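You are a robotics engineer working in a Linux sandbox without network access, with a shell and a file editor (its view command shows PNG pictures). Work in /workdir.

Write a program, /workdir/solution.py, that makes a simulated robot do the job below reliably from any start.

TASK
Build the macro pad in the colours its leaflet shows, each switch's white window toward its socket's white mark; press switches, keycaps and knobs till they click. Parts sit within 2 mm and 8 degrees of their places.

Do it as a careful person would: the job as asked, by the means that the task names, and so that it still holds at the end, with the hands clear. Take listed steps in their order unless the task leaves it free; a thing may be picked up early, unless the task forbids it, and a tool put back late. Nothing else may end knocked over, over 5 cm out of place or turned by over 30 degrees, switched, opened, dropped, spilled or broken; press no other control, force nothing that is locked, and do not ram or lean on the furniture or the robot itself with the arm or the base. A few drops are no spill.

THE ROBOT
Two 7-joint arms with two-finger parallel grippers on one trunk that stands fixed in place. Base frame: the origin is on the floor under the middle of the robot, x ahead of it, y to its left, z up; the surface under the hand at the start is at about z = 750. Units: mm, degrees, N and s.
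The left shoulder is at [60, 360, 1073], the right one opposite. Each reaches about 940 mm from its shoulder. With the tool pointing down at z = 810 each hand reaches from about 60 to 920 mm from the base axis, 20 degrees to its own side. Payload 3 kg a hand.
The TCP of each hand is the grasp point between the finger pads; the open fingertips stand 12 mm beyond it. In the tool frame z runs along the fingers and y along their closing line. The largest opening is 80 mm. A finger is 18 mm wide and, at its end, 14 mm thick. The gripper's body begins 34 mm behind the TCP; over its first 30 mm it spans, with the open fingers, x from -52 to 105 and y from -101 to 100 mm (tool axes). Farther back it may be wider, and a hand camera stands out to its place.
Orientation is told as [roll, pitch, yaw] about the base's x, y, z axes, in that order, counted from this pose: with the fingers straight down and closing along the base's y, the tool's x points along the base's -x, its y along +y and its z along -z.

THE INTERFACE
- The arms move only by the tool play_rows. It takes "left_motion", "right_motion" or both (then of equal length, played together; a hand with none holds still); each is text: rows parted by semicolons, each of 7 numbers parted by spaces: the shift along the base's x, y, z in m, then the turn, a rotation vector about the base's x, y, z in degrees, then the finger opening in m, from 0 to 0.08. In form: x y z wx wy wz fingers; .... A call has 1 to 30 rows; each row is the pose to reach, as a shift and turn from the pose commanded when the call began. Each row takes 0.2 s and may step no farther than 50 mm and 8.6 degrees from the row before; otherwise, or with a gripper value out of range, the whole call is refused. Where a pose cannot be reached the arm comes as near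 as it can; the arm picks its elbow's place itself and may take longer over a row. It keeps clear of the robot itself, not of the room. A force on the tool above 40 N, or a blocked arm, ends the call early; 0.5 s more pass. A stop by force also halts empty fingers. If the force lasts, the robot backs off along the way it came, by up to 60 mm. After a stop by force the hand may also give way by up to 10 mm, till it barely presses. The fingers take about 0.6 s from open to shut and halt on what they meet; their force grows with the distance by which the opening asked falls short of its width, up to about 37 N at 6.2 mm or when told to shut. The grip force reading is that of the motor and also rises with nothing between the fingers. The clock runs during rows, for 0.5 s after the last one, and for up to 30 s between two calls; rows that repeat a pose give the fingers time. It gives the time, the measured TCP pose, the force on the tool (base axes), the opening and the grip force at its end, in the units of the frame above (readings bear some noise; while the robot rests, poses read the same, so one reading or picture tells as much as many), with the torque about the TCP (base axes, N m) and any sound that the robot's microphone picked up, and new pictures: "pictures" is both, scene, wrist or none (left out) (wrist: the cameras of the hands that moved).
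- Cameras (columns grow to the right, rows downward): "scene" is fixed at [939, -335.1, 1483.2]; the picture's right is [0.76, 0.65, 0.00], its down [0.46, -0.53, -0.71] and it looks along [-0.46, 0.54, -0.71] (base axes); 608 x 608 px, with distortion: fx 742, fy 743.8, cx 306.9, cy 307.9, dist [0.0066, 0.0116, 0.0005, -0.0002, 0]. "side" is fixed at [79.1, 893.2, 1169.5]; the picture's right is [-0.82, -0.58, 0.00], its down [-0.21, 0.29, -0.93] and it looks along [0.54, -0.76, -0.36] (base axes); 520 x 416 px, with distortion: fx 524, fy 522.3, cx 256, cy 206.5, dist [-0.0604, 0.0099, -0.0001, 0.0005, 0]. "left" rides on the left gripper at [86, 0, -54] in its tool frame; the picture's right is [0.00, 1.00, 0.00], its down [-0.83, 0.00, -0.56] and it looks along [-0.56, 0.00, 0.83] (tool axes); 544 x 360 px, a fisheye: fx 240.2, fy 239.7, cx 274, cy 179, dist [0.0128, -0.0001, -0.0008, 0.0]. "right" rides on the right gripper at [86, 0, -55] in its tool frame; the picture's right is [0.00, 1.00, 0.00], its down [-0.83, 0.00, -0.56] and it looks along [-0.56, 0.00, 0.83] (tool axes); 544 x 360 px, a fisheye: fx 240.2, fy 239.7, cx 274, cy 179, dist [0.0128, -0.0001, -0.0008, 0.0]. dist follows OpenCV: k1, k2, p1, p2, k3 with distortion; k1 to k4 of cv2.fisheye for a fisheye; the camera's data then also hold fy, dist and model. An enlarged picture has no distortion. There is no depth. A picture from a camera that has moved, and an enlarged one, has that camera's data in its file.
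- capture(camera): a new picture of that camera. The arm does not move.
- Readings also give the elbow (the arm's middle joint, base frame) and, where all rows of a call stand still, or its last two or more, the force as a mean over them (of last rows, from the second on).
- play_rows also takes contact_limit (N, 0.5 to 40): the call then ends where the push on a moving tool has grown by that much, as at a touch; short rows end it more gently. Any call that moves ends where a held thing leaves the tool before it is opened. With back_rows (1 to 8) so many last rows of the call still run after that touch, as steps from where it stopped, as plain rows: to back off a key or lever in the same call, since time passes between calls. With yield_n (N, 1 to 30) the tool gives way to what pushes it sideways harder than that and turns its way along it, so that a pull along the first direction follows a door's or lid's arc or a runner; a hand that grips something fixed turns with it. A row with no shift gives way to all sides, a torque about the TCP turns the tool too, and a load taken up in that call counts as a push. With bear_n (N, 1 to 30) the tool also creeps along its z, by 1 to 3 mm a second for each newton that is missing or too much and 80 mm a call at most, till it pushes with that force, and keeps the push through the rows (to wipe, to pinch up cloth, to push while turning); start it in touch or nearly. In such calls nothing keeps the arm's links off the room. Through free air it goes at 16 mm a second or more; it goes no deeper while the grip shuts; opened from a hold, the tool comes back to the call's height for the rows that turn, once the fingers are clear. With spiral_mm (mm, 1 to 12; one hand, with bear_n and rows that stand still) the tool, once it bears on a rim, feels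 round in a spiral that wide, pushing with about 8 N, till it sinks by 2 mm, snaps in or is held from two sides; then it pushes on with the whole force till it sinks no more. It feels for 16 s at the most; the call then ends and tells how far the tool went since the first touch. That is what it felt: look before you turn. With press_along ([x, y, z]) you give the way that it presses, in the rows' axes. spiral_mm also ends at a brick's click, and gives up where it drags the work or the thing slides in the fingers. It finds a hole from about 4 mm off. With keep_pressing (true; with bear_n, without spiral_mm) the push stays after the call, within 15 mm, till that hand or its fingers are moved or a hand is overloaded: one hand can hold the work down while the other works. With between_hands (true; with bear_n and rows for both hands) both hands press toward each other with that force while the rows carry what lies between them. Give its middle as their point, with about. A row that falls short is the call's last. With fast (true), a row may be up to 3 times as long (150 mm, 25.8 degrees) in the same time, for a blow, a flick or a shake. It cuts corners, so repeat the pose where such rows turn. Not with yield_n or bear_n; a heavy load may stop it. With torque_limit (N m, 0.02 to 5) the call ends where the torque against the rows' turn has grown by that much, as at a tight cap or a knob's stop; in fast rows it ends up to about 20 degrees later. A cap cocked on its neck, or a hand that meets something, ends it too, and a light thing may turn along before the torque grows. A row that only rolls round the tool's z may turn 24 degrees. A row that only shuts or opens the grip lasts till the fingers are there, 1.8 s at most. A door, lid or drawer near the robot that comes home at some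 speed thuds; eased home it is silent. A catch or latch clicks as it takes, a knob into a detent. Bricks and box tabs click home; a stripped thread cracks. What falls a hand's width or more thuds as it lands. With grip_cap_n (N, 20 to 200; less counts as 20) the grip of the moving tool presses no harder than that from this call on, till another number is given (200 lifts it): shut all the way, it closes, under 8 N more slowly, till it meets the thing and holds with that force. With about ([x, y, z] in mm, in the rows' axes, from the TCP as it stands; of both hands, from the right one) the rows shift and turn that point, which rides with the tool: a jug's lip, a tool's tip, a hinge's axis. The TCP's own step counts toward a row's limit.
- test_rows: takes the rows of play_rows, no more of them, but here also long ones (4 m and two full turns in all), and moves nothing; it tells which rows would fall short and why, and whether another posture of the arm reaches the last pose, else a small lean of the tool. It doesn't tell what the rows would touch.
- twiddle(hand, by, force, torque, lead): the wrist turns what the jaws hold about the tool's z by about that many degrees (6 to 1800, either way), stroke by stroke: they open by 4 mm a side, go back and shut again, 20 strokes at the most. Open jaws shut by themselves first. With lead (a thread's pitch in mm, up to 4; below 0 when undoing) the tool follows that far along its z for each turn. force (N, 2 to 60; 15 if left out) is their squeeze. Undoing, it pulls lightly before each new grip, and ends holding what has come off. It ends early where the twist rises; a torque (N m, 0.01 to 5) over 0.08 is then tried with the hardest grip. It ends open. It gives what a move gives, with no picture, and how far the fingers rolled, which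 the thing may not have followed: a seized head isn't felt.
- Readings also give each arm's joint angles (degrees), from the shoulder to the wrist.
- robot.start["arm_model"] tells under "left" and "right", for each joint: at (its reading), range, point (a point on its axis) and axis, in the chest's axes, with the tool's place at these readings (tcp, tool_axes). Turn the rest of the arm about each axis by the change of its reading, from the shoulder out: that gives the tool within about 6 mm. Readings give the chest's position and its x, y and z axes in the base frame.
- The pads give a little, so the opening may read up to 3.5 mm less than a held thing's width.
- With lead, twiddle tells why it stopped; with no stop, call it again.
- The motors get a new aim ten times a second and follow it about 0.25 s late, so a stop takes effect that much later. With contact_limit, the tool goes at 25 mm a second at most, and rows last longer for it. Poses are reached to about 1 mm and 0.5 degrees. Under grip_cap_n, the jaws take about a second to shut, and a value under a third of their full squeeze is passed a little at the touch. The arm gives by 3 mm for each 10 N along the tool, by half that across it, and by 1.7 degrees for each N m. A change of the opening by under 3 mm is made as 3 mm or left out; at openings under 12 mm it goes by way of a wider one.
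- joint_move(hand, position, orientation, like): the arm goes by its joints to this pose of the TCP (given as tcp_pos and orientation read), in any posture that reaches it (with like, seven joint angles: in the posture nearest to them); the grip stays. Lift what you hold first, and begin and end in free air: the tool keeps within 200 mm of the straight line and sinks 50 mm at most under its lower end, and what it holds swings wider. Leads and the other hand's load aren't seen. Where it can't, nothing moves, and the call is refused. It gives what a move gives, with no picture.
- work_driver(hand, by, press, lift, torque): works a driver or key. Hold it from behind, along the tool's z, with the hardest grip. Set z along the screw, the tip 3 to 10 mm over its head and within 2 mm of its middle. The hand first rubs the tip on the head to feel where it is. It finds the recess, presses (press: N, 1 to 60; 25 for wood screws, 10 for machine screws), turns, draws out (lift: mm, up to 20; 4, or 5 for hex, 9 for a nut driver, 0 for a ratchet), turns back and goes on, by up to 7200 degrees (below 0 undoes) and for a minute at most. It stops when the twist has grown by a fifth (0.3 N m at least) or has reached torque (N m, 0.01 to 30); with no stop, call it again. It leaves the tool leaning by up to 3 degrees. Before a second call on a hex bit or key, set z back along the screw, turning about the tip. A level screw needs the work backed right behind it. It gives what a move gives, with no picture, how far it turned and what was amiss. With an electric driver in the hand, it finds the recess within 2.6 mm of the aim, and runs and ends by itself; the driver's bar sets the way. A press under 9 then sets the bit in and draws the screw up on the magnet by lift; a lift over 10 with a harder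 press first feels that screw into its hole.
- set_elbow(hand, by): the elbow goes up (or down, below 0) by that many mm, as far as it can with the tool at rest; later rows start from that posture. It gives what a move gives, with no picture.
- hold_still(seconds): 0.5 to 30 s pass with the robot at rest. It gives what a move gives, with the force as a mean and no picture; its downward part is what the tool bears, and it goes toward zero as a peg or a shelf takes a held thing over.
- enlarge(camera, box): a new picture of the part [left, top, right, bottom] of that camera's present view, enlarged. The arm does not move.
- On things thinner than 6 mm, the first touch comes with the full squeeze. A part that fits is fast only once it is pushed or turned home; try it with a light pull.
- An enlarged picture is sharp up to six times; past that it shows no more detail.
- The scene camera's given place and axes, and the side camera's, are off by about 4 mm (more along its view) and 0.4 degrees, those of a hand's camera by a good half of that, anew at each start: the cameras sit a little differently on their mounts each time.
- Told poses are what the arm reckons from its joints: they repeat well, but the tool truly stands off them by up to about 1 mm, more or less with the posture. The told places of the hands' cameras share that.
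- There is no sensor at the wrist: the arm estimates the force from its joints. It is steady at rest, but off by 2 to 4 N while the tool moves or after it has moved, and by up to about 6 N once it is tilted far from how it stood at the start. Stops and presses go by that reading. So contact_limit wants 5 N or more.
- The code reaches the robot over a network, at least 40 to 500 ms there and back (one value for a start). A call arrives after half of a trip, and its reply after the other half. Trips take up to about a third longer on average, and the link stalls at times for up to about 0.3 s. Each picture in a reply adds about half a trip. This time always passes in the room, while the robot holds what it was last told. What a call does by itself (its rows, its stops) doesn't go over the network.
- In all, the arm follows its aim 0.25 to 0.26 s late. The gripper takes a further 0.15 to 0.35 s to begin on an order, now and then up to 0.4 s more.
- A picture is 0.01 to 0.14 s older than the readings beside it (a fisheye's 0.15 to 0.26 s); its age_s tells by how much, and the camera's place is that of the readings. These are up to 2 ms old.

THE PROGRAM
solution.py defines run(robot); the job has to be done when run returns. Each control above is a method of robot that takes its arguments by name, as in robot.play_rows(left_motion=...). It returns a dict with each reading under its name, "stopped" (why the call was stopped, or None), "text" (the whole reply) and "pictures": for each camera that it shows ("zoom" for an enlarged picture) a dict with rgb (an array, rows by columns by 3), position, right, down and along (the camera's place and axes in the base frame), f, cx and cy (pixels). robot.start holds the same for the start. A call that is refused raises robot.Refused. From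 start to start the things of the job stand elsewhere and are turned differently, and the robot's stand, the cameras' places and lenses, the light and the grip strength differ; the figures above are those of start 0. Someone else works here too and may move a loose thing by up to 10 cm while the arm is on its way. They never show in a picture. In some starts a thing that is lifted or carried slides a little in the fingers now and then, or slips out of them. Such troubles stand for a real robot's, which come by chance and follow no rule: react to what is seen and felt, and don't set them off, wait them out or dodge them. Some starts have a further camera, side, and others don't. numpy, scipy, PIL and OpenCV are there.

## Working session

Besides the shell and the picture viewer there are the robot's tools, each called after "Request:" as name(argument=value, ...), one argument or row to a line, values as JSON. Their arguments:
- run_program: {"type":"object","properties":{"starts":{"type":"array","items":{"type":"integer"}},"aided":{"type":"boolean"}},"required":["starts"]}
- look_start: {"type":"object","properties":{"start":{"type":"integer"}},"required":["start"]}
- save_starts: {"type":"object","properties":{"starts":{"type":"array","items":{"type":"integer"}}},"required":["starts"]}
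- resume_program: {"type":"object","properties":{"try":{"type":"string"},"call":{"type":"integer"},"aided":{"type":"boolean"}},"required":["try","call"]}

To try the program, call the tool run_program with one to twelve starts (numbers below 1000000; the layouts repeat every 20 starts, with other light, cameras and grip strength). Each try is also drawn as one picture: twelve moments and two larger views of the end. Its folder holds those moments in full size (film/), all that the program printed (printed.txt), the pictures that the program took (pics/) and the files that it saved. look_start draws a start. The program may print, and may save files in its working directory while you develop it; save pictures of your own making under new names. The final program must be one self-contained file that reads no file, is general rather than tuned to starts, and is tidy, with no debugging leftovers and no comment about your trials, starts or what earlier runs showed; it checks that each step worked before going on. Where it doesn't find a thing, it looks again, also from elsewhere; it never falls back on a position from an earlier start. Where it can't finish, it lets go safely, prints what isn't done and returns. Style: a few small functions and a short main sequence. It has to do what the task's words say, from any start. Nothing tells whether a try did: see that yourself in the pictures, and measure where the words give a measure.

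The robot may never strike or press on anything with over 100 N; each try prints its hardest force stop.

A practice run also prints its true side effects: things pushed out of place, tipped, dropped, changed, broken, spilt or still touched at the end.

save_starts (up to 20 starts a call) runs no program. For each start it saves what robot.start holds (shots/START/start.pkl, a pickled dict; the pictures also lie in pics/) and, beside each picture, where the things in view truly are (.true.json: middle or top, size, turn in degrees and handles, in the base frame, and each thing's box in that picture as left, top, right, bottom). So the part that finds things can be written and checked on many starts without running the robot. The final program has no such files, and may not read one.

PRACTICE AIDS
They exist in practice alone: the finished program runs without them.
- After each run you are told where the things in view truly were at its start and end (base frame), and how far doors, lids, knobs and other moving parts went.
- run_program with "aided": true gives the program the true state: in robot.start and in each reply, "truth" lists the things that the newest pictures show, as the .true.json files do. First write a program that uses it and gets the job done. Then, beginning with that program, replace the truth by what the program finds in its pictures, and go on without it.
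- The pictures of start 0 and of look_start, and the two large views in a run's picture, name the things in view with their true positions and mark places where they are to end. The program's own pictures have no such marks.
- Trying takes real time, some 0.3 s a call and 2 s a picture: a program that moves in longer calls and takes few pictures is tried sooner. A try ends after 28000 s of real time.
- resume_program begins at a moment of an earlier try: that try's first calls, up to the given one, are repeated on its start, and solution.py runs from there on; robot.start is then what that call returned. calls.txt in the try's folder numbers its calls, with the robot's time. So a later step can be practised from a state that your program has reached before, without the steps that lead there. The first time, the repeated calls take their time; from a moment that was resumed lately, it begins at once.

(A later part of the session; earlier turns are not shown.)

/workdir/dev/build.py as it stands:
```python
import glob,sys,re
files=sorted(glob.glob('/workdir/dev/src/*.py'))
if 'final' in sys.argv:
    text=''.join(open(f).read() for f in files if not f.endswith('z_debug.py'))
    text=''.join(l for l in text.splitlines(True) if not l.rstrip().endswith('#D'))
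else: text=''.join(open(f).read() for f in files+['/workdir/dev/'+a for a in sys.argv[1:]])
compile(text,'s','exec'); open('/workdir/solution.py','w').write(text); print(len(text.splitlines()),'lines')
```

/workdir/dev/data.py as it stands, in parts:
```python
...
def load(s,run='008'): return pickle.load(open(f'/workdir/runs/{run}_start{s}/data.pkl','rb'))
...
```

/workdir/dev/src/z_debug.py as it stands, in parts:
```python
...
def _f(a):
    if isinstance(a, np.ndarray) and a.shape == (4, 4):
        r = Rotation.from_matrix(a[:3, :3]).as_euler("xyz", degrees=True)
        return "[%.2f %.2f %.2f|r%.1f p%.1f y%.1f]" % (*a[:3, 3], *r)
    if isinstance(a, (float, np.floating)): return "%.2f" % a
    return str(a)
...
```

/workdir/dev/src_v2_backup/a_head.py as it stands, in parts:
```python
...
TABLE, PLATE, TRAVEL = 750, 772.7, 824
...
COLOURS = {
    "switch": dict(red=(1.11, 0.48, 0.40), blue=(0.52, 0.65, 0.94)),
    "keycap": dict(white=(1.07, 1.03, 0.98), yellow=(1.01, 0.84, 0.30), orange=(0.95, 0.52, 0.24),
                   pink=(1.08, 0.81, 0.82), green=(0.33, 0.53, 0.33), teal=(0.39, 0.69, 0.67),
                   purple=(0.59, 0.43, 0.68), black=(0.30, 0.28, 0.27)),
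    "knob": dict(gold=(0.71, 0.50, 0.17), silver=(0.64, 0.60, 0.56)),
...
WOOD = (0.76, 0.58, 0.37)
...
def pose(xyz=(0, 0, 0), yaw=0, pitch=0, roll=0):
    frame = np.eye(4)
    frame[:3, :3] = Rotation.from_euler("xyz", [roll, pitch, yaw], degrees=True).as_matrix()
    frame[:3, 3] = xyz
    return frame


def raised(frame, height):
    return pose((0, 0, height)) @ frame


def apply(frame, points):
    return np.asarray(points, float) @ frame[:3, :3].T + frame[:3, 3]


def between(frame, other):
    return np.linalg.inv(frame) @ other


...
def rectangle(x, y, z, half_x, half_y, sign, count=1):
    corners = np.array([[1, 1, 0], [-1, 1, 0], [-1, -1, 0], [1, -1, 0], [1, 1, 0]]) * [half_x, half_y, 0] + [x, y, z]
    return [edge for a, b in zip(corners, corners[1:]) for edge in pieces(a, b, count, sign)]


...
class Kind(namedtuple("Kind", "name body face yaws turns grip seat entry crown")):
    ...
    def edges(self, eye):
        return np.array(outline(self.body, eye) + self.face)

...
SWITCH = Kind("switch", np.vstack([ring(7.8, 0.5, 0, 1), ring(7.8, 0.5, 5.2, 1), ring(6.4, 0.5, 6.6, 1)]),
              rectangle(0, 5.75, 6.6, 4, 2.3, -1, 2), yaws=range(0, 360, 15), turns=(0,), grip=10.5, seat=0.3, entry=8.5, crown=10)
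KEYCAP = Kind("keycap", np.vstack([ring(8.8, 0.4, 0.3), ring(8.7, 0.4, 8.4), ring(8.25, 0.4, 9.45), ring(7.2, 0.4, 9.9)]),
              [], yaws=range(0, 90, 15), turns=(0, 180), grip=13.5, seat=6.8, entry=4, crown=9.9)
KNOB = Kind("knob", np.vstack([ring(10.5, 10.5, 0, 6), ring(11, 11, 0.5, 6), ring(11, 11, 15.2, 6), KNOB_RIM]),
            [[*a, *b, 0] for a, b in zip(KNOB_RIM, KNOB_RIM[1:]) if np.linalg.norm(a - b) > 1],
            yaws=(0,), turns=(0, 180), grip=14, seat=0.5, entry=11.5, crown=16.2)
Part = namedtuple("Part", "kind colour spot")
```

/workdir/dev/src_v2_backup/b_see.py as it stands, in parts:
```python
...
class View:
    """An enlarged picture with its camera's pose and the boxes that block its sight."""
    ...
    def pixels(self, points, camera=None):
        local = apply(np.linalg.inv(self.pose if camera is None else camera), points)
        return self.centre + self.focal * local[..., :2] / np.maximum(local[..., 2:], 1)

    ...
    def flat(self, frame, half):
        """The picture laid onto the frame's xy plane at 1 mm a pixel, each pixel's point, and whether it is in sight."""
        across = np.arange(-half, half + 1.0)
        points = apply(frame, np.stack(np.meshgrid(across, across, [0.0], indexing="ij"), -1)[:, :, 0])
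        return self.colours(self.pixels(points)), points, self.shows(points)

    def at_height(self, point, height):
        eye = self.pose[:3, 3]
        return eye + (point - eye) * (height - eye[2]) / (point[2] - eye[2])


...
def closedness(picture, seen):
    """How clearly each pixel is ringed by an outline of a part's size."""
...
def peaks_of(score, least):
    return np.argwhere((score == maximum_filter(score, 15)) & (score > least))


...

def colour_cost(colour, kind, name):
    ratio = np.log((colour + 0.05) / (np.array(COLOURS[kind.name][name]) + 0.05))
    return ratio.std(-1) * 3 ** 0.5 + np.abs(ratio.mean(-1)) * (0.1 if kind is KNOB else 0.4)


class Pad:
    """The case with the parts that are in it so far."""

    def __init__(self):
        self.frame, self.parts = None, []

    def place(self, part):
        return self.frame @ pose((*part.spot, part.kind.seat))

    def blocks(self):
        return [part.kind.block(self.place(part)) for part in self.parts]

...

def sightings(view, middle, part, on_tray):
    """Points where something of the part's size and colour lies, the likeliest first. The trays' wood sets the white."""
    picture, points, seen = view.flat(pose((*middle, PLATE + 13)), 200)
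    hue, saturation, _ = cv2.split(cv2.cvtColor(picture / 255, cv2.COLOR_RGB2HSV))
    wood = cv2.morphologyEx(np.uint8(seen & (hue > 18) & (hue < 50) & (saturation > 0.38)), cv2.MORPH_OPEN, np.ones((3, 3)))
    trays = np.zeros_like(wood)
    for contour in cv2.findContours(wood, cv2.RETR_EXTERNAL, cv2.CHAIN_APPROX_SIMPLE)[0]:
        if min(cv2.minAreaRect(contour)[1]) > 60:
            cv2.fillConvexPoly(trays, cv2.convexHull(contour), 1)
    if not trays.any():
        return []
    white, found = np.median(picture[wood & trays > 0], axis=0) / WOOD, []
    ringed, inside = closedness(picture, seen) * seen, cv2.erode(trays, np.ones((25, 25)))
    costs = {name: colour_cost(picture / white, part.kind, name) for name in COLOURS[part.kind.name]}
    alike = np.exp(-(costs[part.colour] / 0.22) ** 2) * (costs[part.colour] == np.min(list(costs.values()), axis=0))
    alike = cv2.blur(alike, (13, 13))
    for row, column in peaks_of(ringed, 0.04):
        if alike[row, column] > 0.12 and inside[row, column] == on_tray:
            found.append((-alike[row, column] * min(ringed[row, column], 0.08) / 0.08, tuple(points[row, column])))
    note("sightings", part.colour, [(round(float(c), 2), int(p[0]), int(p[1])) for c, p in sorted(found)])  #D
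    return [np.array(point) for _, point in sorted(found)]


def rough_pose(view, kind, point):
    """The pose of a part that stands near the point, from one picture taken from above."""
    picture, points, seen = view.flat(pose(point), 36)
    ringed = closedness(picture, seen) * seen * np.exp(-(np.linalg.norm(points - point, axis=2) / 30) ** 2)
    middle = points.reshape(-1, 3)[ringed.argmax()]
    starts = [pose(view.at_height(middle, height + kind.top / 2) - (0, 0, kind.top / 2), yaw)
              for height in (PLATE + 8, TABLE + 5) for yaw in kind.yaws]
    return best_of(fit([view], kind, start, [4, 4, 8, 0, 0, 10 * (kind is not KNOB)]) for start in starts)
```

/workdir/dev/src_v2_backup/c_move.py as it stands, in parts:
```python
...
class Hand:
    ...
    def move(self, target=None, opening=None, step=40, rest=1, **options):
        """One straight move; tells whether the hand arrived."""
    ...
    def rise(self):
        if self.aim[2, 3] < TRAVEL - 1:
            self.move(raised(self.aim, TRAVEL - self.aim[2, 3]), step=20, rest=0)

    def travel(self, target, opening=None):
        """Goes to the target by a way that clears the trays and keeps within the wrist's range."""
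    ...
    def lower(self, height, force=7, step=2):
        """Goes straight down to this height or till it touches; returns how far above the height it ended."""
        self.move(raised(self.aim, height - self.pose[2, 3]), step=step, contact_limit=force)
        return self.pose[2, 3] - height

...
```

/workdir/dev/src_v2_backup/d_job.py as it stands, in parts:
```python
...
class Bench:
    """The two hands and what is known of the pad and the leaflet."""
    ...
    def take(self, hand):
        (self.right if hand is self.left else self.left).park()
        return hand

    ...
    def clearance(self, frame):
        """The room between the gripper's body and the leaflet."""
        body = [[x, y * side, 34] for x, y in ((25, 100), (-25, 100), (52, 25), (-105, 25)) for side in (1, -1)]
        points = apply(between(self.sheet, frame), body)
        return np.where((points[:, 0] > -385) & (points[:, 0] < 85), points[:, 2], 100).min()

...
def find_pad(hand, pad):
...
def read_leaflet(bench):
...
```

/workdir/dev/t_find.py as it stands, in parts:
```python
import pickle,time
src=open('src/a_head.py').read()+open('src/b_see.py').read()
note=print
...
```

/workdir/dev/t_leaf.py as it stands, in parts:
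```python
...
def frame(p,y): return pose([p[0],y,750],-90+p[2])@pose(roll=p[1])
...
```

```bash
cd /workdir/dev && cat > x_drag.py <<'EOF'

def _run(robot):
    b = Bench(robot); h = b.take(b.left); find_pad(h, b.pad); print(_f(b.pad.frame))
    c = b.pad.frame[:3, 3]
    h.travel(pose(c + (0, 0, 50)), opening=0)
    print(h.lower(PLATE + 8, step=3))
    h.move(pose((-25, 0, 0)) @ h.aim, step=3, bear_n=10); print(h.reply["text"][:330], h.reply["stopped"])
    h.aim = h.pose; h.rise(); h.move(opening=60); find_pad(h, b.pad); print(_f(b.pad.frame))
    for pitch in (0, 20, 25, 30, 35, 45, -40, -50, -55, -60, -70):
        h.travel(pose((350, 60, 850), -90)); h.move(pose((350, 60, 850), -90, pitch), opening=17, rest=2)
        h.move(raised(h.aim, -35), step=8, contact_limit=6)
        left = h.lower(750, 6, 2.5); print(pitch, "h %.1f" % left, _f(h.pose), h.reply["left_moment"], (h.reply["stopped"] or "")[:60])
        h.move(raised(h.aim, 60), step=20)
        if pitch == -50: robot.capture(camera="scene")
EOF
python build.py x_drag.py
```

```text
790 lines
```

Request:
resume_program(
  try="010_start14",
  call=1,
)

```text
start 14: the program ran to its end; ended at 151 s after 71 calls; force stops 3, the hardest at 63 N; side effects: none; picture: runs/015_start14/film.png
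truly, at the start (base frame, mm): macro pad case middle [551.0, 32.0, 767.0], turned -103.0 degrees; red key switch middle [571.0, 330.0, 788.0], turned -90.0 degrees; white keycap middle [519.0, -186.0, 779.0], turned -90.0 degrees; red key switch middle [519.0, 280.0, 788.0], turned -90.0 degrees; yellow keycap middle [571.0, -235.0, 779.0], turned -90.0 degrees; red key switch middle [571.0, 230.0, 788.0], turned -90.0 degrees; orange keycap middle [519.0, -284.0, 779.0], turned -90.0 degrees; red key switch middle [519.0, 180.0, 788.0], turned -90.0 degrees; pink keycap middle [571.0, -137.0, 779.0], turned -90.0 degrees; blue key switch middle [519.0, 330.0, 788.0], turned -90.0 degrees; green keycap middle [571.0, -284.0, 779.0], turned -90.0 degrees; blue key switch middle [571.0, 280.0, 788.0], turned -90.0 degrees; teal keycap middle [519.0, -137.0, 779.0], turned -90.0 degrees; blue key switch middle [519.0, 230.0, 788.0], turned -90.0 degrees; purple keycap middle [571.0, -186.0, 779.0], turned -90.0 degrees; blue key switch middle [571.0, 180.0, 788.0], turned -90.0 degrees
truly, at the end (base frame, mm): macro pad case middle [550.0, 32.0, 767.0], turned -102.0 degrees; red key switch middle [571.0, 330.0, 788.0], turned -90.0 degrees; white keycap middle [519.0, -186.0, 779.0], turned -90.0 degrees; red key switch middle [519.0, 280.0, 788.0], turned -90.0 degrees; yellow keycap middle [571.0, -235.0, 779.0], turned -90.0 degrees; red key switch middle [571.0, 230.0, 788.0], turned -90.0 degrees; orange keycap middle [519.0, -284.0, 779.0], turned -90.0 degrees; red key switch middle [519.0, 180.0, 788.0], turned -90.0 degrees; pink keycap middle [571.0, -137.0, 779.0], turned -90.0 degrees; blue key switch middle [519.0, 330.0, 788.0], turned -90.0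 degrees; green keycap middle [571.0, -284.0, 779.0], turned -90.0 degrees; blue key switch middle [571.0, 280.0, 788.0], turned -90.0 degrees; teal keycap middle [519.0, -137.0, 779.0], turned -90.0 degrees; blue key switch middle [519.0, 230.0, 788.0], turned -90.0 degrees; purple keycap middle [571.0, -186.0, 779.0], turned -90.0 degrees; blue key switch middle [571.0, 180.0, 788.0], turned -90.0 degrees
[549.27 35.44 772.70|r0.0 p0.0 y-102.3]
4.099999999999909
t: 14.7
left_tcp_pos: [529.3, 36.1, 784.9]
left_orientation: [-0.1, -0.3, 0.0]
left_force: [10.1, 1.2, 11.6]
left_moment: [0.27, 0.02, -0.05]
left_finger_gap: 0.0
left_grip_force: 23.4
left_joint angles: [28.2, 31.9, 5.9, 121.7, -7.1, 26.4, 39.6]
left_elbow: [265.2, 241.0, 1298.0]
right_tcp_pos: [420.0, -449.7, 1019.3]
right_ori None
[547.87 34.44 772.70|r0.0 p0.0 y-102.2]
0 h 12.5 [350.00 60.40 762.50|r0.0 p0.0 y-90.0] [0.02, 0.11, 0.1] stopped in row 24 (left hand): the force on the tool changed
20 h 14.6 [350.50 59.60 764.60|r-0.0 p19.9 y-89.8] [-0.01, 0.01, 0.07] stopped in row 22 (left hand): the force on the tool changed
25 h 15.0 [350.70 60.10 765.00|r0.1 p25.0 y-90.2] [0.08, 0.15, 0.25] stopped in row 22 (left hand): the force on the tool changed
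30 h 15.3 [349.30 60.00 765.30|r0.0 p30.1 y-90.1] [-0.12, -0.14, 0.2] stopped in row 22 (left hand): the force on the tool changed
35 h 15.2 [349.70 60.50 765.20|r-0.2 p35.0 y-89.8] [-0.2, 0.05, 0.23] stopped in row 22 (left hand): the force on the tool changed
45 h 15.1 [350.30 59.40 765.10|r0.1 p44.9 y-90.1] [-0.15, 0.08, 0.13] stopped in row 23 (left hand): the force on the tool changed
-40 h 23.8 [350.40 60.20 773.80|r-0.1 p-40.0 y-89.9] [0.25, -0.1, 0.06] stopped in row 18 (left hand): the force on the tool changed
-50 h 41.3 [349.70 59.90 791.30|r0.1 p-49.8 y-90.0] [-0.12, -0.17, 0.27] stopped in row 12 (left hand): the force on the tool changed
-55 h 49.1 [349.40 59.90 799.10|r0.0 p-54.3 y-90.0] [0.16, -0.04, 0.09] stopped in row 9 (left hand): the force on the tool passed i
-60 h 60.0 [350.80 60.60 810.00|r-0.1 p-60.0 y-89.8] [0.1, -0.07, 0.01] stopped in row 4 (left hand): the force on the tool passed i
-70 h 78.7 [349.90 59.30 828.70|r-0.1 p-69.8 y-90.1] [0.06, -0.11, 0.18] stopped in row 2 (left hand): the force on the tool changed
```

```bash
cd /workdir/dev && cat > x_drag.py <<'EOF'

def _run(robot):
    b = Bench(robot); h = b.take(b.left); find_pad(h, b.pad); print(_f(b.pad.frame)); read_leaflet(b)
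    c = b.pad.frame[:3, 3]
    rim = apply(b.pad.frame, np.array(rectangle(0, 0, 0, 80, 47.5, 0, 40))[:, :3])
    far = rim[np.abs(rim[:, 1] - c[1]) < 16, 0].max()
    hook = pose((far + 11, c[1], PLATE + 7.5), 0, -20); print("clear", b.clearance(hook))
    h.travel(raised(hook, 14), opening=0); print(h.lower(hook[2, 3]))
    print(h.move(pose((-30, 0, 0)) @ h.aim, step=4, contact_limit=15), h.reply["left_force"], h.reply["stopped"])
    h.move(pose((3, 0, 0)) @ h.aim); h.rise(); h.move(opening=60); find_pad(h, b.pad); print(_f(b.pad.frame))
    for pitch in (50, 55, 60, 65, 70, -30, -34):
        h.travel(pose((330, 60, 850), -90)); h.move(pose((330, 60, 850), -90, pitch), opening=17, rest=2)
        h.move(raised(h.aim, -30), step=4, contact_limit=6)
        left = h.lower(750, 6, 2.5); print(pitch, "h %.1f" % left, _f(h.pose), h.reply["left_moment"], (h.reply["stopped"] or "")[:60])
        h.move(raised(h.aim, 60), step=20)
EOF
python build.py x_drag.py
```

```text
791 lines
```

Request:
resume_program(
  try="010_start14",
  call=1,
)

```text
start 14: the program ran to its end; ended at 121 s after 51 calls; force stops 0; side effects: none; picture: runs/016_start14/film.png
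truly, at the start (base frame, mm): macro pad case middle [551.0, 32.0, 767.0], turned -103.0 degrees; red key switch middle [571.0, 330.0, 788.0], turned -90.0 degrees; white keycap middle [519.0, -186.0, 779.0], turned -90.0 degrees; red key switch middle [519.0, 280.0, 788.0], turned -90.0 degrees; yellow keycap middle [571.0, -235.0, 779.0], turned -90.0 degrees; red key switch middle [571.0, 230.0, 788.0], turned -90.0 degrees; orange keycap middle [519.0, -284.0, 779.0], turned -90.0 degrees; red key switch middle [519.0, 180.0, 788.0], turned -90.0 degrees; pink keycap middle [571.0, -137.0, 779.0], turned -90.0 degrees; blue key switch middle [519.0, 330.0, 788.0], turned -90.0 degrees; green keycap middle [571.0, -284.0, 779.0], turned -90.0 degrees; blue key switch middle [571.0, 280.0, 788.0], turned -90.0 degrees; teal keycap middle [519.0, -137.0, 779.0], turned -90.0 degrees; blue key switch middle [519.0, 230.0, 788.0], turned -90.0 degrees; purple keycap middle [571.0, -186.0, 779.0], turned -90.0 degrees; blue key switch middle [571.0, 180.0, 788.0], turned -90.0 degrees
truly, at the end (base frame, mm): macro pad case middle [530.0, 34.0, 767.0], turned -100.0 degrees; red key switch middle [571.0, 330.0, 788.0], turned -90.0 degrees; white keycap middle [519.0, -186.0, 779.0], turned -90.0 degrees; red key switch middle [519.0, 280.0, 788.0], turned -90.0 degrees; yellow keycap middle [571.0, -235.0, 779.0], turned -90.0 degrees; red key switch middle [571.0, 230.0, 788.0], turned -90.0 degrees; orange keycap middle [519.0, -284.0, 779.0], turned -90.0 degrees; red key switch middle [519.0, 180.0, 788.0], turned -90.0 degrees; pink keycap middle [571.0, -137.0, 779.0], turned -90.0 degrees; blue key switch middle [519.0, 330.0, 788.0], turned -90.0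 degrees; green keycap middle [571.0, -284.0, 779.0], turned -90.0 degrees; blue key switch middle [571.0, 280.0, 788.0], turned -90.0 degrees; teal keycap middle [519.0, -137.0, 779.0], turned -90.0 degrees; blue key switch middle [519.0, 230.0, 788.0], turned -90.0 degrees; purple keycap middle [571.0, -186.0, 779.0], turned -90.0 degrees; blue key switch middle [571.0, 180.0, 788.0], turned -90.0 degrees
[549.27 35.44 772.70|r0.0 p0.0 y-102.3]
clear 24.848913940568586
-0.40000000000009095
False [1.7, -2.8, 2.1] stopped in row 9 (left hand): the force on the tool changed by as much as was asked; the commanded pose now lies on the row's line, as far along as the tool got
[527.95 35.66 772.70|r0.0 p0.0 y-100.3]
50 h 14.7 [329.70 59.60 764.70|r0.4 p50.2 y-89.4] [-0.22, 0.05, 0.07] stopped in row 24 (left hand): the force on the tool changed
55 h 16.4 [329.80 60.70 766.40|r-0.2 p54.6 y-90.3] [-0.32, 0.09, 0.27] stopped in row 24 (left hand): the force on the tool changed
60 h 23.2 [330.40 59.70 773.20|r0.0 p60.4 y-89.9] [-0.37, -0.06, 0.04] stopped in row 21 (left hand): the force on the tool changed
65 h 28.2 [330.00 59.70 778.20|r-0.1 p64.8 y-90.1] [-0.09, 0.07, 0.44] stopped in row 19 (left hand): the force on the tool changed
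70 h 33.5 [329.90 60.20 783.50|r-0.4 p69.9 y-90.4] [-0.16, 0.2, 0.22] stopped in row 17 (left hand): the force on the tool changed
-30 h 15.4 [329.90 61.00 765.40|r0.3 p-29.8 y-90.2] [0.13, -0.13, 0.02] stopped in row 25 (left hand): the force on the tool changed
-34 h 15.3 [329.80 59.30 765.30|r0.0 p-34.1 y-89.9] [-0.01, -0.18, 0.24] stopped in row 24 (left hand): the force on the tool changed
```

```bash
cd /workdir/dev && python - <<'EOF'
import pickle,cv2,numpy as np
I=pickle.load(open('drops.pkl','rb'))
sel=[i for i in I if i['truth']['tilt']>5]
T=[]
for k,j in ((9,0),(9,1),(11,1),(17,2),(18,0),(23,0),(7,0),(15,0)):
    v=pickle.load(open(sel[k]['views'][j],'rb')); im=cv2.imdecode(v['rgb'],1); h,w=im.shape[:2]
    c=np.array(sel[k]['truth']['centre']); l=np.linalg.inv(v['pose'])@np.r_[c,1]; p=v['centre']+v['focal']*l[:2]/l[2]; r=15*v['focal']/l[2]
    M=np.float32([[200/r,0,200-p[0]*200/r],[0,200/r,200-p[1]*200/r]]); t=cv2.warpAffine(im,M,(400,400),flags=cv2.INTER_CUBIC)
    T.append(np.uint8((t/255.)**.7*255))
cv2.imwrite('m.png',np.vstack([np.hstack(T[:4]),np.hstack(T[4:])]))
EOF
```

```text
(no output)
```

View /workdir/dev/m.png

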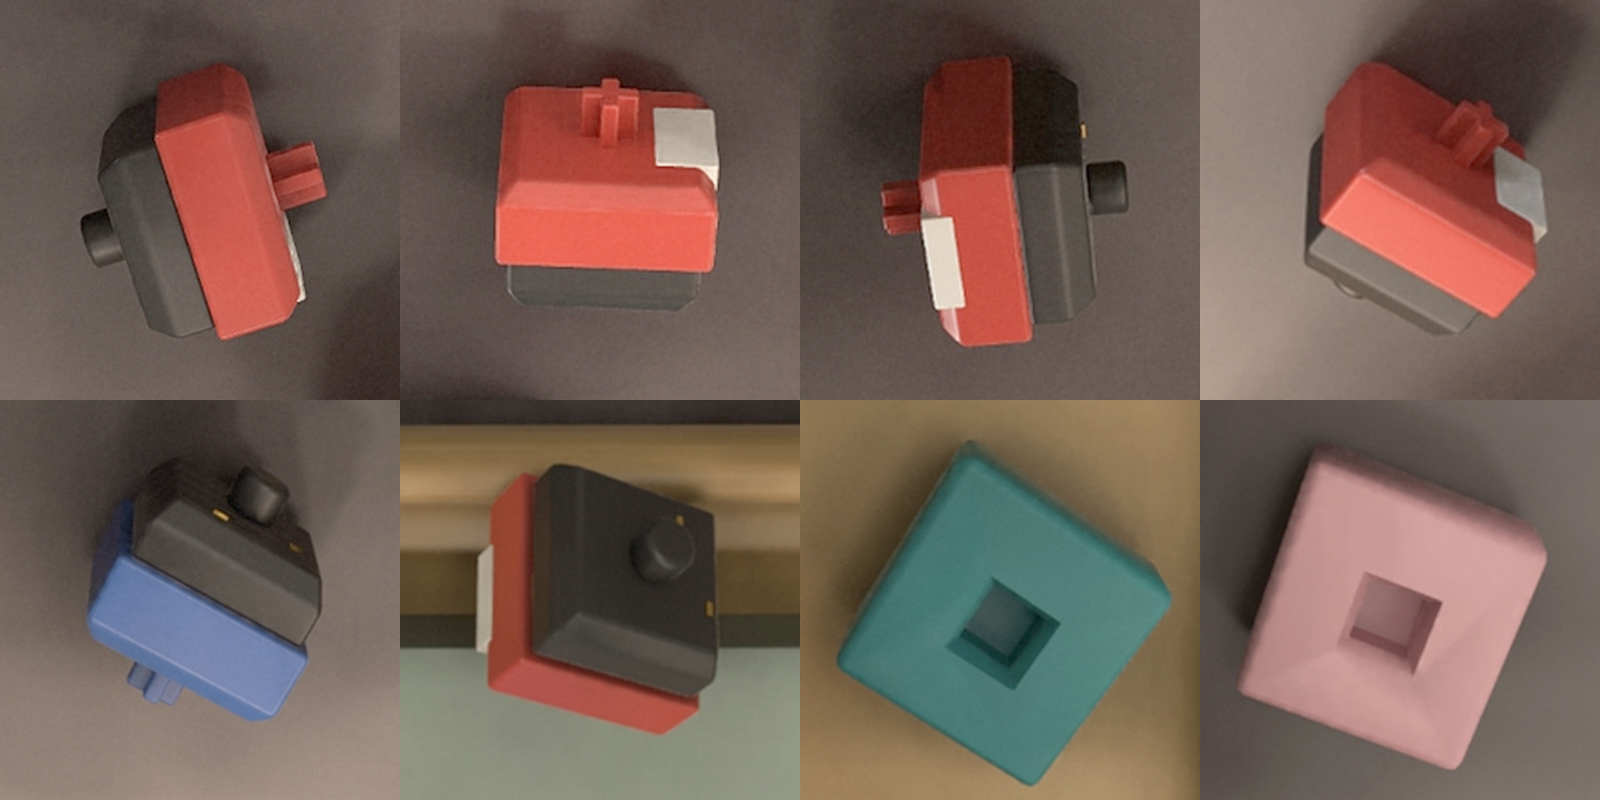

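```bash
cd /workdir/dev && cat data.py | head -30; cat > t_fallen.py <<'EOF'
import pickle,time,sys
from multiprocessing import Pool
src=open('src/a_head.py').read()+open('src/b_see.py').read()
def note(*a): pass
exec(src)
cv2.setNumThreads(1)
np.set_printoptions(suppress=True,linewidth=200,precision=2)
def load(f):
    d=pickle.load(open(f,'rb')); v=View.__new__(View); v.rgb=cv2.imdecode(d['rgb'],1)[...,::-1].astype(np.float32)
    v.focal,v.centre,v.told,v.pose,v.blocks,v.hand,v.truth=d['focal'],d['centre'],d['told'],d['pose'],d['blocks'],d['hand'],d['truth']; return v
KINDS=dict(switch=SWITCH,keycap=KEYCAP)
def part_of(t): w=t['name'].split(); return Part(KINDS[w[-1]],w[0],(0,0))
def draw(v,frame,model,size=200):
    im=np.clip(v.rgb,0,255).astype(np.uint8).copy(); E=model.edges(between(frame,v.pose)[:3,3])
    for e in v.pixels(apply(frame,E[:,:6].reshape(-1,2,3))): cv2.line(im,tuple(np.int32(e[0]*16)),tuple(np.int32(e[1]*16)),(0,255,0),1,cv2.LINE_AA,4)
    return cv2.resize(im[...,::-1],(size,size),interpolation=cv2.INTER_AREA)
I=pickle.load(open('drops.pkl','rb'))
EOF
nproc
```

```text
import pickle,numpy as np,cv2
def load(s,run='008'): return pickle.load(open(f'/workdir/runs/{run}_start{s}/data.pkl','rb'))
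def mkview(M,d,C=np.eye(4)):
    v=M.View.__new__(M.View); v.rgb=d['rgb'].astype(np.float32); v.focal,v.centre,v.told=d['focal'],d['centre'],d['told']; v.pose=v.told@C; v.blocks=[]; return v
def sheet(ims,cols,size,out='/workdir/dev/m.png'):
    o=[]
    for im in ims:
        im=np.clip(im,0,255).astype(np.uint8); s=size/max(im.shape[:2]); o.append(cv2.resize(im,None,fx=s,fy=s,interpolation=cv2.INTER_AREA))
    H=max(i.shape[0] for i in o); W=max(i.shape[1] for i in o); o=[np.pad(i,((0,H-i.shape[0]),(0,W-i.shape[1]),(0,0))) for i in o]
    while len(o)%cols: o.append(np.zeros_like(o[0]))
    cv2.imwrite(out,np.vstack([np.hstack(o[r:r+cols]) for r in range(0,len(o),cols)])[...,::-1])
def overlay(M,v,frame,model,reach=.6,crop=None):
    im=np.clip(v.rgb,0,255).astype(np.uint8).copy(); E=model(M.apply(np.linalg.inv(frame),v.pose[:3,3]))
    P,F,N,ok=M.find_edges(v,frame,E,reach); q=v.pixels(M.apply(frame,P))
    for a,b,n,o in zip(q,F,N,ok):
        t=np.array([n[1],-n[0]]); t=t/np.linalg.norm(t)*4; good=o and abs((a-b)@n)<.3
        cv2.line(im,tuple(np.int32((a-t)*16)),tuple(np.int32((a+t)*16)),(0,255,0) if good else (255,0,255),1,cv2.LINE_AA,4)
    return im
2
```

```bash
cd /workdir/dev && cat > t_f1.py <<'EOF'
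exec(open('t_fallen.py').read())
def one(i):
    t=i['truth']; v=load(i['survey']); p=part_of(t); c=np.array(t['centre']); mid=v.hand[:2,3]
    on,off=sightings(v,mid,p,True),sightings(v,mid,p,False); a=v.at_height(c,PLATE+13)
    same=[v.at_height(np.array(s['centre']),PLATE+13) for s in v.truth if s['name']==t['name']]
    f=lambda L:''.join('X' if np.linalg.norm(x-a)<9 else 's' if min(np.linalg.norm(x-s) for s in same)<9 else '.' for x in L)
    return '%s %s tilt %d z %d d %d | %s | %s'%(p.colour,p.kind.name[:2],t['tilt'],c[2],np.linalg.norm(c[:2]-mid),f(on),f(off))
R=[one(i) for i in I]
for k in range(0,len(R),2): print(k,R[k].ljust(60),R[k+1] if k+1<len(R) else '')
EOF
python t_f1.py
```

```text
0 red sw tilt 90 z 758 d 38 | ss | X                           red sw tilt 146 z 758 d 66 | s | 
2 red sw tilt 90 z 780 d 64 |  | Xs                            red sw tilt 75 z 789 d 102 | X | ss
4 blue sw tilt 90 z 789 d 80 | ssX |                           blue sw tilt 0 z 791 d 56 | Xss | 
6 blue sw tilt 90 z 789 d 47 | sXs |                           blue sw tilt 89 z 789 d 36 | s | sX
8 white ke tilt 0 z 755 d 47 |  | X...........                 yellow ke tilt 0 z 779 d 54 | X | 
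10 orange ke tilt 0 z 779 d 77 | X | .                          pink ke tilt 0 z 778 d 52 |  | X.
12 green ke tilt 0 z 779 d 179 | X | .                          teal ke tilt 180 z 779 d 71 | X | 
14 purple ke tilt 98 z 778 d 26 |  | X.                         red sw tilt 90 z 758 d 34 | s | X
16 red sw tilt 95 z 789 d 55 |  | ssX                           red sw tilt 90 z 758 d 85 |  | sX
18 red sw tilt 0 z 791 d 35 | X | sss                           blue sw tilt 90 z 789 d 85 | ssX | s
20 blue sw tilt 0 z 791 d 45 | s | ssX                          blue sw tilt 90 z 789 d 56 |  | 
22 blue sw tilt 0 z 775 d 55 | s | X                            white ke tilt 0 z 778 d 57 |  | X.......
24 yellow ke tilt 43 z 784 d 39 | X | ..                        orange ke tilt 0 z 779 d 67 | X | ..
26 pink ke tilt 180 z 755 d 128 |  | X                          green ke tilt 0 z 778 d 64 |  | X..
28 teal ke tilt 180 z 778 d 32 |  |                             purple ke tilt 0 z 779 d 62 | X | .
30 red sw tilt 0 z 791 d 60 | sssX |                            red sw tilt 90 z 758 d 50 | sss | X
32 red sw tilt 0 z 782 d 36 |  | sXss                           blue sw tilt 90 z 758 d 26 | ss | X
34 blue sw tilt 86 z 776 d 53 |  | s                            blue sw tilt 119 z 788 d 98 | s | sX
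36 white ke tilt 180 z 779 d 94 | X | .....                     yellow ke tilt 0 z 779 d 56 | X | 
38 orange ke tilt 0 z 778 d 19 |  | X                           pink ke tilt 180 z 779 d 67 | X | 
40 green ke tilt 0 z 779 d 59 | X | .                           teal ke tilt 0 z 755 d 46 |  | X
42 purple ke tilt 0 z 778 d 54 |  | X..                         red sw tilt 123 z 787 d 107 | sss | 
44 red sw tilt 0 z 791 d 57 | sX |                              red sw tilt 0 z 791 d 64 | sXs | 
46 blue sw tilt 0 z 791 d 40 | ssXs |                           blue sw tilt 0 z 782 d 12 |  | ss
48 blue sw tilt 146 z 790 d 69 | ss | s                         white ke tilt 0 z 755 d 60 |  | X.....
50 yellow ke tilt 0 z 779 d 89 | X | .                          orange ke tilt 38 z 762 d 79 |  | X
52 pink ke tilt 1 z 816 d 158 |  | ..                           
```

```bash
cd /workdir/dev && cat > t_f2.py <<'EOF'
exec(open('t_fallen.py').read())
T=[]
for k in (1,21,28,34,43,47,48,16):
    i=I[k]; t=i['truth']; v=load(i['survey']); c=np.array(t['centre']); a=v.at_height(c,PLATE+13)
    pic,pts,seen=v.flat(pose(a),40); T.append(cv2.resize(np.uint8(np.clip(pic*(0.5+0.5*seen[...,None]),0,255))[::-1,::-1,::-1],(200,200),interpolation=cv2.INTER_CUBIC))
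cv2.imwrite('m.png',np.hstack(T))
EOF
python t_f2.py
```

```text
(no output)
```

View /workdir/dev/m.png

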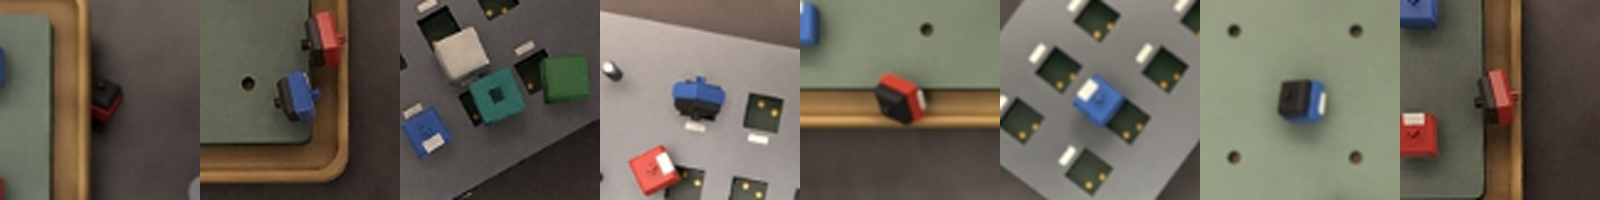

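```bash
cd /workdir/dev && cat > t_f3.py <<'EOF'
exec(open('t_fallen.py').read())
def white_of(v):
    picture, points, seen = v.flat(pose((*v.hand[:2,3], PLATE + 13)), 200)
    hue, saturation, _ = cv2.split(cv2.cvtColor(picture / 255, cv2.COLOR_RGB2HSV))
    wood = cv2.morphologyEx(np.uint8(seen & (hue > 18) & (hue < 50) & (saturation > 0.38)), cv2.MORPH_OPEN, np.ones((3, 3)))
    return np.median(picture[wood>0],axis=0)/WOOD, wood.sum()
for k in (1,21,28,34,43,47,48,16,0,15,33,8,26,41,49,51,22,44,10):
    i=I[k]; t=i['truth']; v=load(i['survey']); c=np.array(t['centre']); a=v.at_height(c,PLATE+13); p=part_of(t); w,n=white_of(v)
    pic=v.flat(pose(a),7)[0].reshape(-1,3)/w; r=np.log((pic+.05)/(np.array(COLOURS[p.kind.name][p.colour])+.05)); ch=r.std(1)*3**.5
    o=np.argsort(ch)[:40]; print(k,p.colour,t['tilt'],c[2],w.round(),n,'col',np.median(pic[o],axis=0),'chroma %.2f bright %.2f'%(np.median(ch[o]),np.median(r[o].mean(1))))
EOF
python t_f3.py
```

```text
1 red 146 758.0 [177. 175. 168.] 8973 col [0.31 0.11 0.1 ] chroma 0.09 bright -1.16
21 blue 90 789.0 [144. 133. 128.] 5873 col [0.36 0.46 0.67] chroma 0.05 bright -0.32
28 teal 180 778.0 [186. 175. 154.] 10073 col [0.29 0.52 0.54] chroma 0.07 bright -0.24
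34 blue 86 776.0 [240. 232. 211.] 17212 col [0.26 0.34 0.54] chroma 0.08 bright -0.57
43 red 123 787.0 [195. 194. 189.] 9528 col [0.61 0.23 0.19] chroma 0.08 bright -0.63
47 blue 0 782.0 [238. 239. 216.] 11915 col [0.33 0.42 0.67] chroma 0.08 bright -0.38
48 blue 146 790.0 [209. 212. 209.] 10028 col [0.3  0.4  0.61] chroma 0.05 bright -0.45
16 red 95 789.0 [149. 139. 136.] 7117 col [0.82 0.36 0.28] chroma 0.12 bright -0.30
0 red 90 758.0 [168. 167. 160.] 9281 col [1.09 0.52 0.49] chroma 0.15 bright 0.09
15 red 90 758.0 [141. 132. 127.] 5922 col [0.92 0.39 0.34] chroma 0.07 bright -0.16
33 blue 90 758.0 [237. 227. 222.] 6984 col [0.46 0.57 0.83] chroma 0.03 bright -0.11
8 white 0 755.0 [183. 184. 171.] 20103 col [0.77 0.73 0.71] chroma 0.02 bright -0.31
26 pink 180 755.0 [198. 192. 173.] 14405 col [0.9  0.63 0.67] chroma 0.04 bright -0.20
41 teal 0 755.0 [247. 239. 216.] 18198 col [0.31 0.55 0.54] chroma 0.02 bright -0.20
49 white 0 755.0 [220. 218. 194.] 18694 col [0.96 0.91 0.88] chroma 0.02 bright -0.11
51 orange 38 762.0 [251. 236. 202.] 18779 col [0.85 0.46 0.2 ] chroma 0.03 bright -0.12
22 blue 0 775.0 [182. 171. 154.] 13567 col [0.46 0.56 0.89] chroma 0.06 bright -0.11
44 red 0 791.0 [191. 190. 182.] 7041 col [0.97 0.38 0.33] chroma 0.07 bright -0.17
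10 orange 0 779.0 [196. 198. 190.] 28027 col [1.02 0.56 0.26] chroma 0.01 bright 0.07
```

```bash
cd /workdir/dev && python - <<'EOF'
p='src/b_see.py'; s=open(p).read()
a=s.index('def colour_cost'); b=s.index('class Pad:')
s=s[:a]+'''def colour_cost(colour, kind, name):
    """How far a colour is from the named one; shade counts for little."""
    ratio = np.log((colour + 0.05) / (np.array(COLOURS[kind.name][name]) + 0.05))
    shade = np.maximum(np.abs(ratio.mean(-1) + 0.15) - 0.15, 0)
    return ratio.std(-1) * 3 ** 0.5 + shade * (0.1 if kind is KNOB else 0.4)


def likeness(picture, seen, part):
    """How much the patch round each pixel looks like the part, by colour and by size."""
    costs = {name: colour_cost(picture, part.kind, name) for name in COLOURS[part.kind.name]}
    alike = np.exp(-(costs[part.colour] / 0.22) ** 2) * (costs[part.colour] == np.min(list(costs.values()), axis=0))
    ringed = np.minimum(closedness(picture * 180, seen) / 0.08, 1)
    return cv2.GaussianBlur(cv2.blur(alike * seen, (13, 13)) * ringed ** 2, None, 2)


'''+s[b:]
a=s.index('def sightings'); b=s.index('def rough_pose')
s=s[:a]+'''def trays_in(picture, seen):
    """Which pixels lie inside a tray, and the colour that white has there, judged by the wood."""
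    hue, saturation, _ = cv2.split(cv2.cvtColor(picture / 255, cv2.COLOR_RGB2HSV))
    wood = np.uint8(seen & (hue > 18) & (hue < 50) & (saturation > 0.38))
    wood, trays = cv2.morphologyEx(wood, cv2.MORPH_OPEN, np.ones((3, 3))), np.zeros_like(wood)
    for contour in cv2.findContours(wood, cv2.RETR_EXTERNAL, cv2.CHAIN_APPROX_SIMPLE)[0]:
        if min(cv2.minAreaRect(contour)[1]) > 60:
            cv2.fillConvexPoly(trays, cv2.convexHull(contour), 1)
    white = np.median(picture[wood & trays > 0], axis=0) / WOOD if trays.any() else None
    return cv2.erode(trays, np.ones((25, 25))), white


def sightings(view, middle, part, on_tray):
    """Points where something of the part's size and colour lies, the likeliest first."""
    picture, points, seen = view.flat(pose((*middle, PLATE + 13)), 200)
    inside, white = trays_in(picture, seen)
    if white is None: return []
    score = likeness(picture / white, seen, part)
    peaks = sorted(map(tuple, peaks_of(score, 0.05)), key=lambda peak: -score[peak])
    return [np.r_[points[peak], score[peak]] for peak in peaks if inside[peak] == on_tray]


'''+s[b:]
open(p,'w').write(s)
EOF
cat > t_f1.py <<'EOF'
exec(open('t_fallen.py').read())
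def one(i):
    t=i['truth']; v=load(i['survey']); p=part_of(t); c=np.array(t['centre']); mid=v.hand[:2,3]
    on,off=sightings(v,mid,p,True),sightings(v,mid,p,False); a=v.at_height(c,PLATE+13)
    same=[v.at_height(np.array(s['centre']),PLATE+13) for s in v.truth if s['name']==t['name']]
    f=lambda L:' '.join(('X' if np.linalg.norm(x[:3]-a)<9 else 's' if min(np.linalg.norm(x[:3]-s) for s in same)<9 else '.')+'%d'%(x[3]*100) for x in L[:5])
    return '%s %d z%d| %s | %s'%(p.colour,t['tilt'],c[2],f(on),f(off))
R=[one(i) for i in I]
for k in range(0,len(R),2): print(k,R[k].ljust(60),R[k+1] if k+1<len(R) else '')
EOF
python t_f1.py
cat > t_f4.py <<'EOF'
exec(open('t_fallen.py').read())
import glob,re,collections
K=dict(switch=SWITCH,keycap=KEYCAP,knob=KNOB); out=collections.defaultdict(list)
for d in sorted(glob.glob('/workdir/runs/010_start*')):
    first=None
    for l in open(d+'/log.txt'):
        w=l.split()
        if w[1]=='=====': part=Part(K[w[3]],w[2],0); first=None
        if w[1]=='sightings' and first is None: first=int(w[0][1:])
        if w[1]=='fine': last=np.array([float(x) for x in re.findall(r'-?\d+\.\d+',l)[:3]])
        if w[1]=='held' and first and part.kind is not SWITCH:
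            v=load(d+'/v%03d.pkl'%first); a=v.at_height(last+(0,0,part.kind.top*.7),PLATE+13); L=sightings(v,v.hand[:2,3],part,True)
            out[part.colour].append(''.join(('X' if np.linalg.norm(x[:3]-a)<9 else '.')+'%d'%(x[3]*100) for x in L[:3])); first=None
for c in out: print(c,' '.join(out[c]))
EOF
python t_f4.py
```

```text
0 red 90 z758| s61 s61 | X17                                   red 146 z758| s65 | s6
2 red 90 z780|  | X22 s17                                      red 75 z789| X20 | s34 s29 .5
4 blue 90 z789| s65 s51 X38 |                                  blue 0 z791| X62 s49 s35 | 
6 blue 90 z789| s58 X52 s34 |                                  blue 89 z789| s38 | s51 X44
8 white 0 z755|  | X87 .53 .52 .33 .33                         yellow 0 z779| X86 .13 | .32 .25
10 orange 0 z779| X81 | .32 .17                                 pink 0 z778| .5 | X90 .53 .17 .13 .12
12 green 0 z779| X92 | .33                                      teal 180 z779| X56 | .17
14 purple 98 z778|  | X48 .21 .17 .14 .8                        red 90 z758| s55 | X34
16 red 95 z789|  | s39 s35 X19 .5 .5                            red 90 z758|  | s30 X20 s17
18 red 0 z791| X43 | s35 s32 s22                                blue 90 z789| s48 s47 X38 | s41
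20 blue 0 z791| s62 | X45 s45 s34                               blue 90 z789|  | 
22 blue 0 z775| s31 .9 .5 | X61 s8                              white 0 z778| .35 .20 .11 | X92 .39 .36 .26 .26
24 yellow 43 z784| X83 | .42 .40 .17                            orange 0 z779| X90 | .44
26 pink 180 z755| .21 | X78 .17 .13 .9 .9                       green 0 z778|  | X61
28 teal 180 z778|  |                                            purple 0 z779| X88 | .25
30 red 0 z791| s71 s67 X52 s52 | .5                             red 90 z758| s69 s59 s59 | X15 .5
32 red 0 z782|  | s52 X50 s44 s27 .5                            blue 90 z758| s66 s60 | X37
34 blue 86 z776| .8 | s38 X22                                   blue 119 z788| s70 | X44 s36 s34
36 white 180 z779| X88 | .79 .56 .55 .30 .25                    yellow 0 z779| X87 | .27 .11
38 orange 0 z778|  | X52 .5                                     pink 180 z779| X82 .5 | .30 .25 .22 .15 .11
40 green 0 z779| X82 | .38                                      teal 0 z755|  | X79 .20
42 purple 0 z778|  | X83 .32 .14 .5 .5                          red 123 z787| s66 s63 s47 X19 | .5 .5 .5 .5
44 red 0 z791| s57 X51 | s21 .5                                 red 0 z791| s57 X49 s44 | s21
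46 blue 0 z791| s73 s72 X62 s57 |                               blue 0 z782| .11 | s62 s39 X32
48 blue 146 z790| s72 s60 X22 | s35                             white 0 z755|  | X89 .57 .44 .42 .33
50 yellow 0 z779| X87 | .29 .14 .12                             orange 38 z762|  | X69 .17 .7
52 pink 1 z816| .31 .9 | .85 .43 .19 .14 .13                    
white X85.44 X87 X93.7 .96 X94.40 X92 .5 X92.9 X95 X90 X94.7 X94.7
yellow X85.11 X85.14 X90.21 X92.37 X90.32 X89.13 X88.6 X90.19 X92.15 X87.10 X90.23 X88.19
orange X80.6 X83.7 X90 X93.5 X89 X87.11 X70.16 X91.5 X90.11 X83.15 X91.6 X87.8
pink X84.6 X85.7 X86.7 X91.6 X86.8 X92.8 X58.8 X86.7 X92.7 X68.9 X93.8 X90.9
green X91 X91 X93 X92 X92 X91 X90 X91 X93 X91 X92 X89
teal X78 X83 X88 X86 X86 X84 X70 X85 X86 X81 X85 X88
purple X88 X89 X89 X90 X90 X86 X89 X90 X88 X90 X89 X89
black X86.83 X88.79 X91.73 X91 X90.42 X87.82 X87.86 X88.67 X90.70 .88X85 X91.55 X89.65
gold X67 X86 X84 X57 X59 X81 X57 X86 X74 X82 X70 X70
silver X87 X87 X81 X86 X85 X86 X78 X87 X81 X81 X83 X83
```

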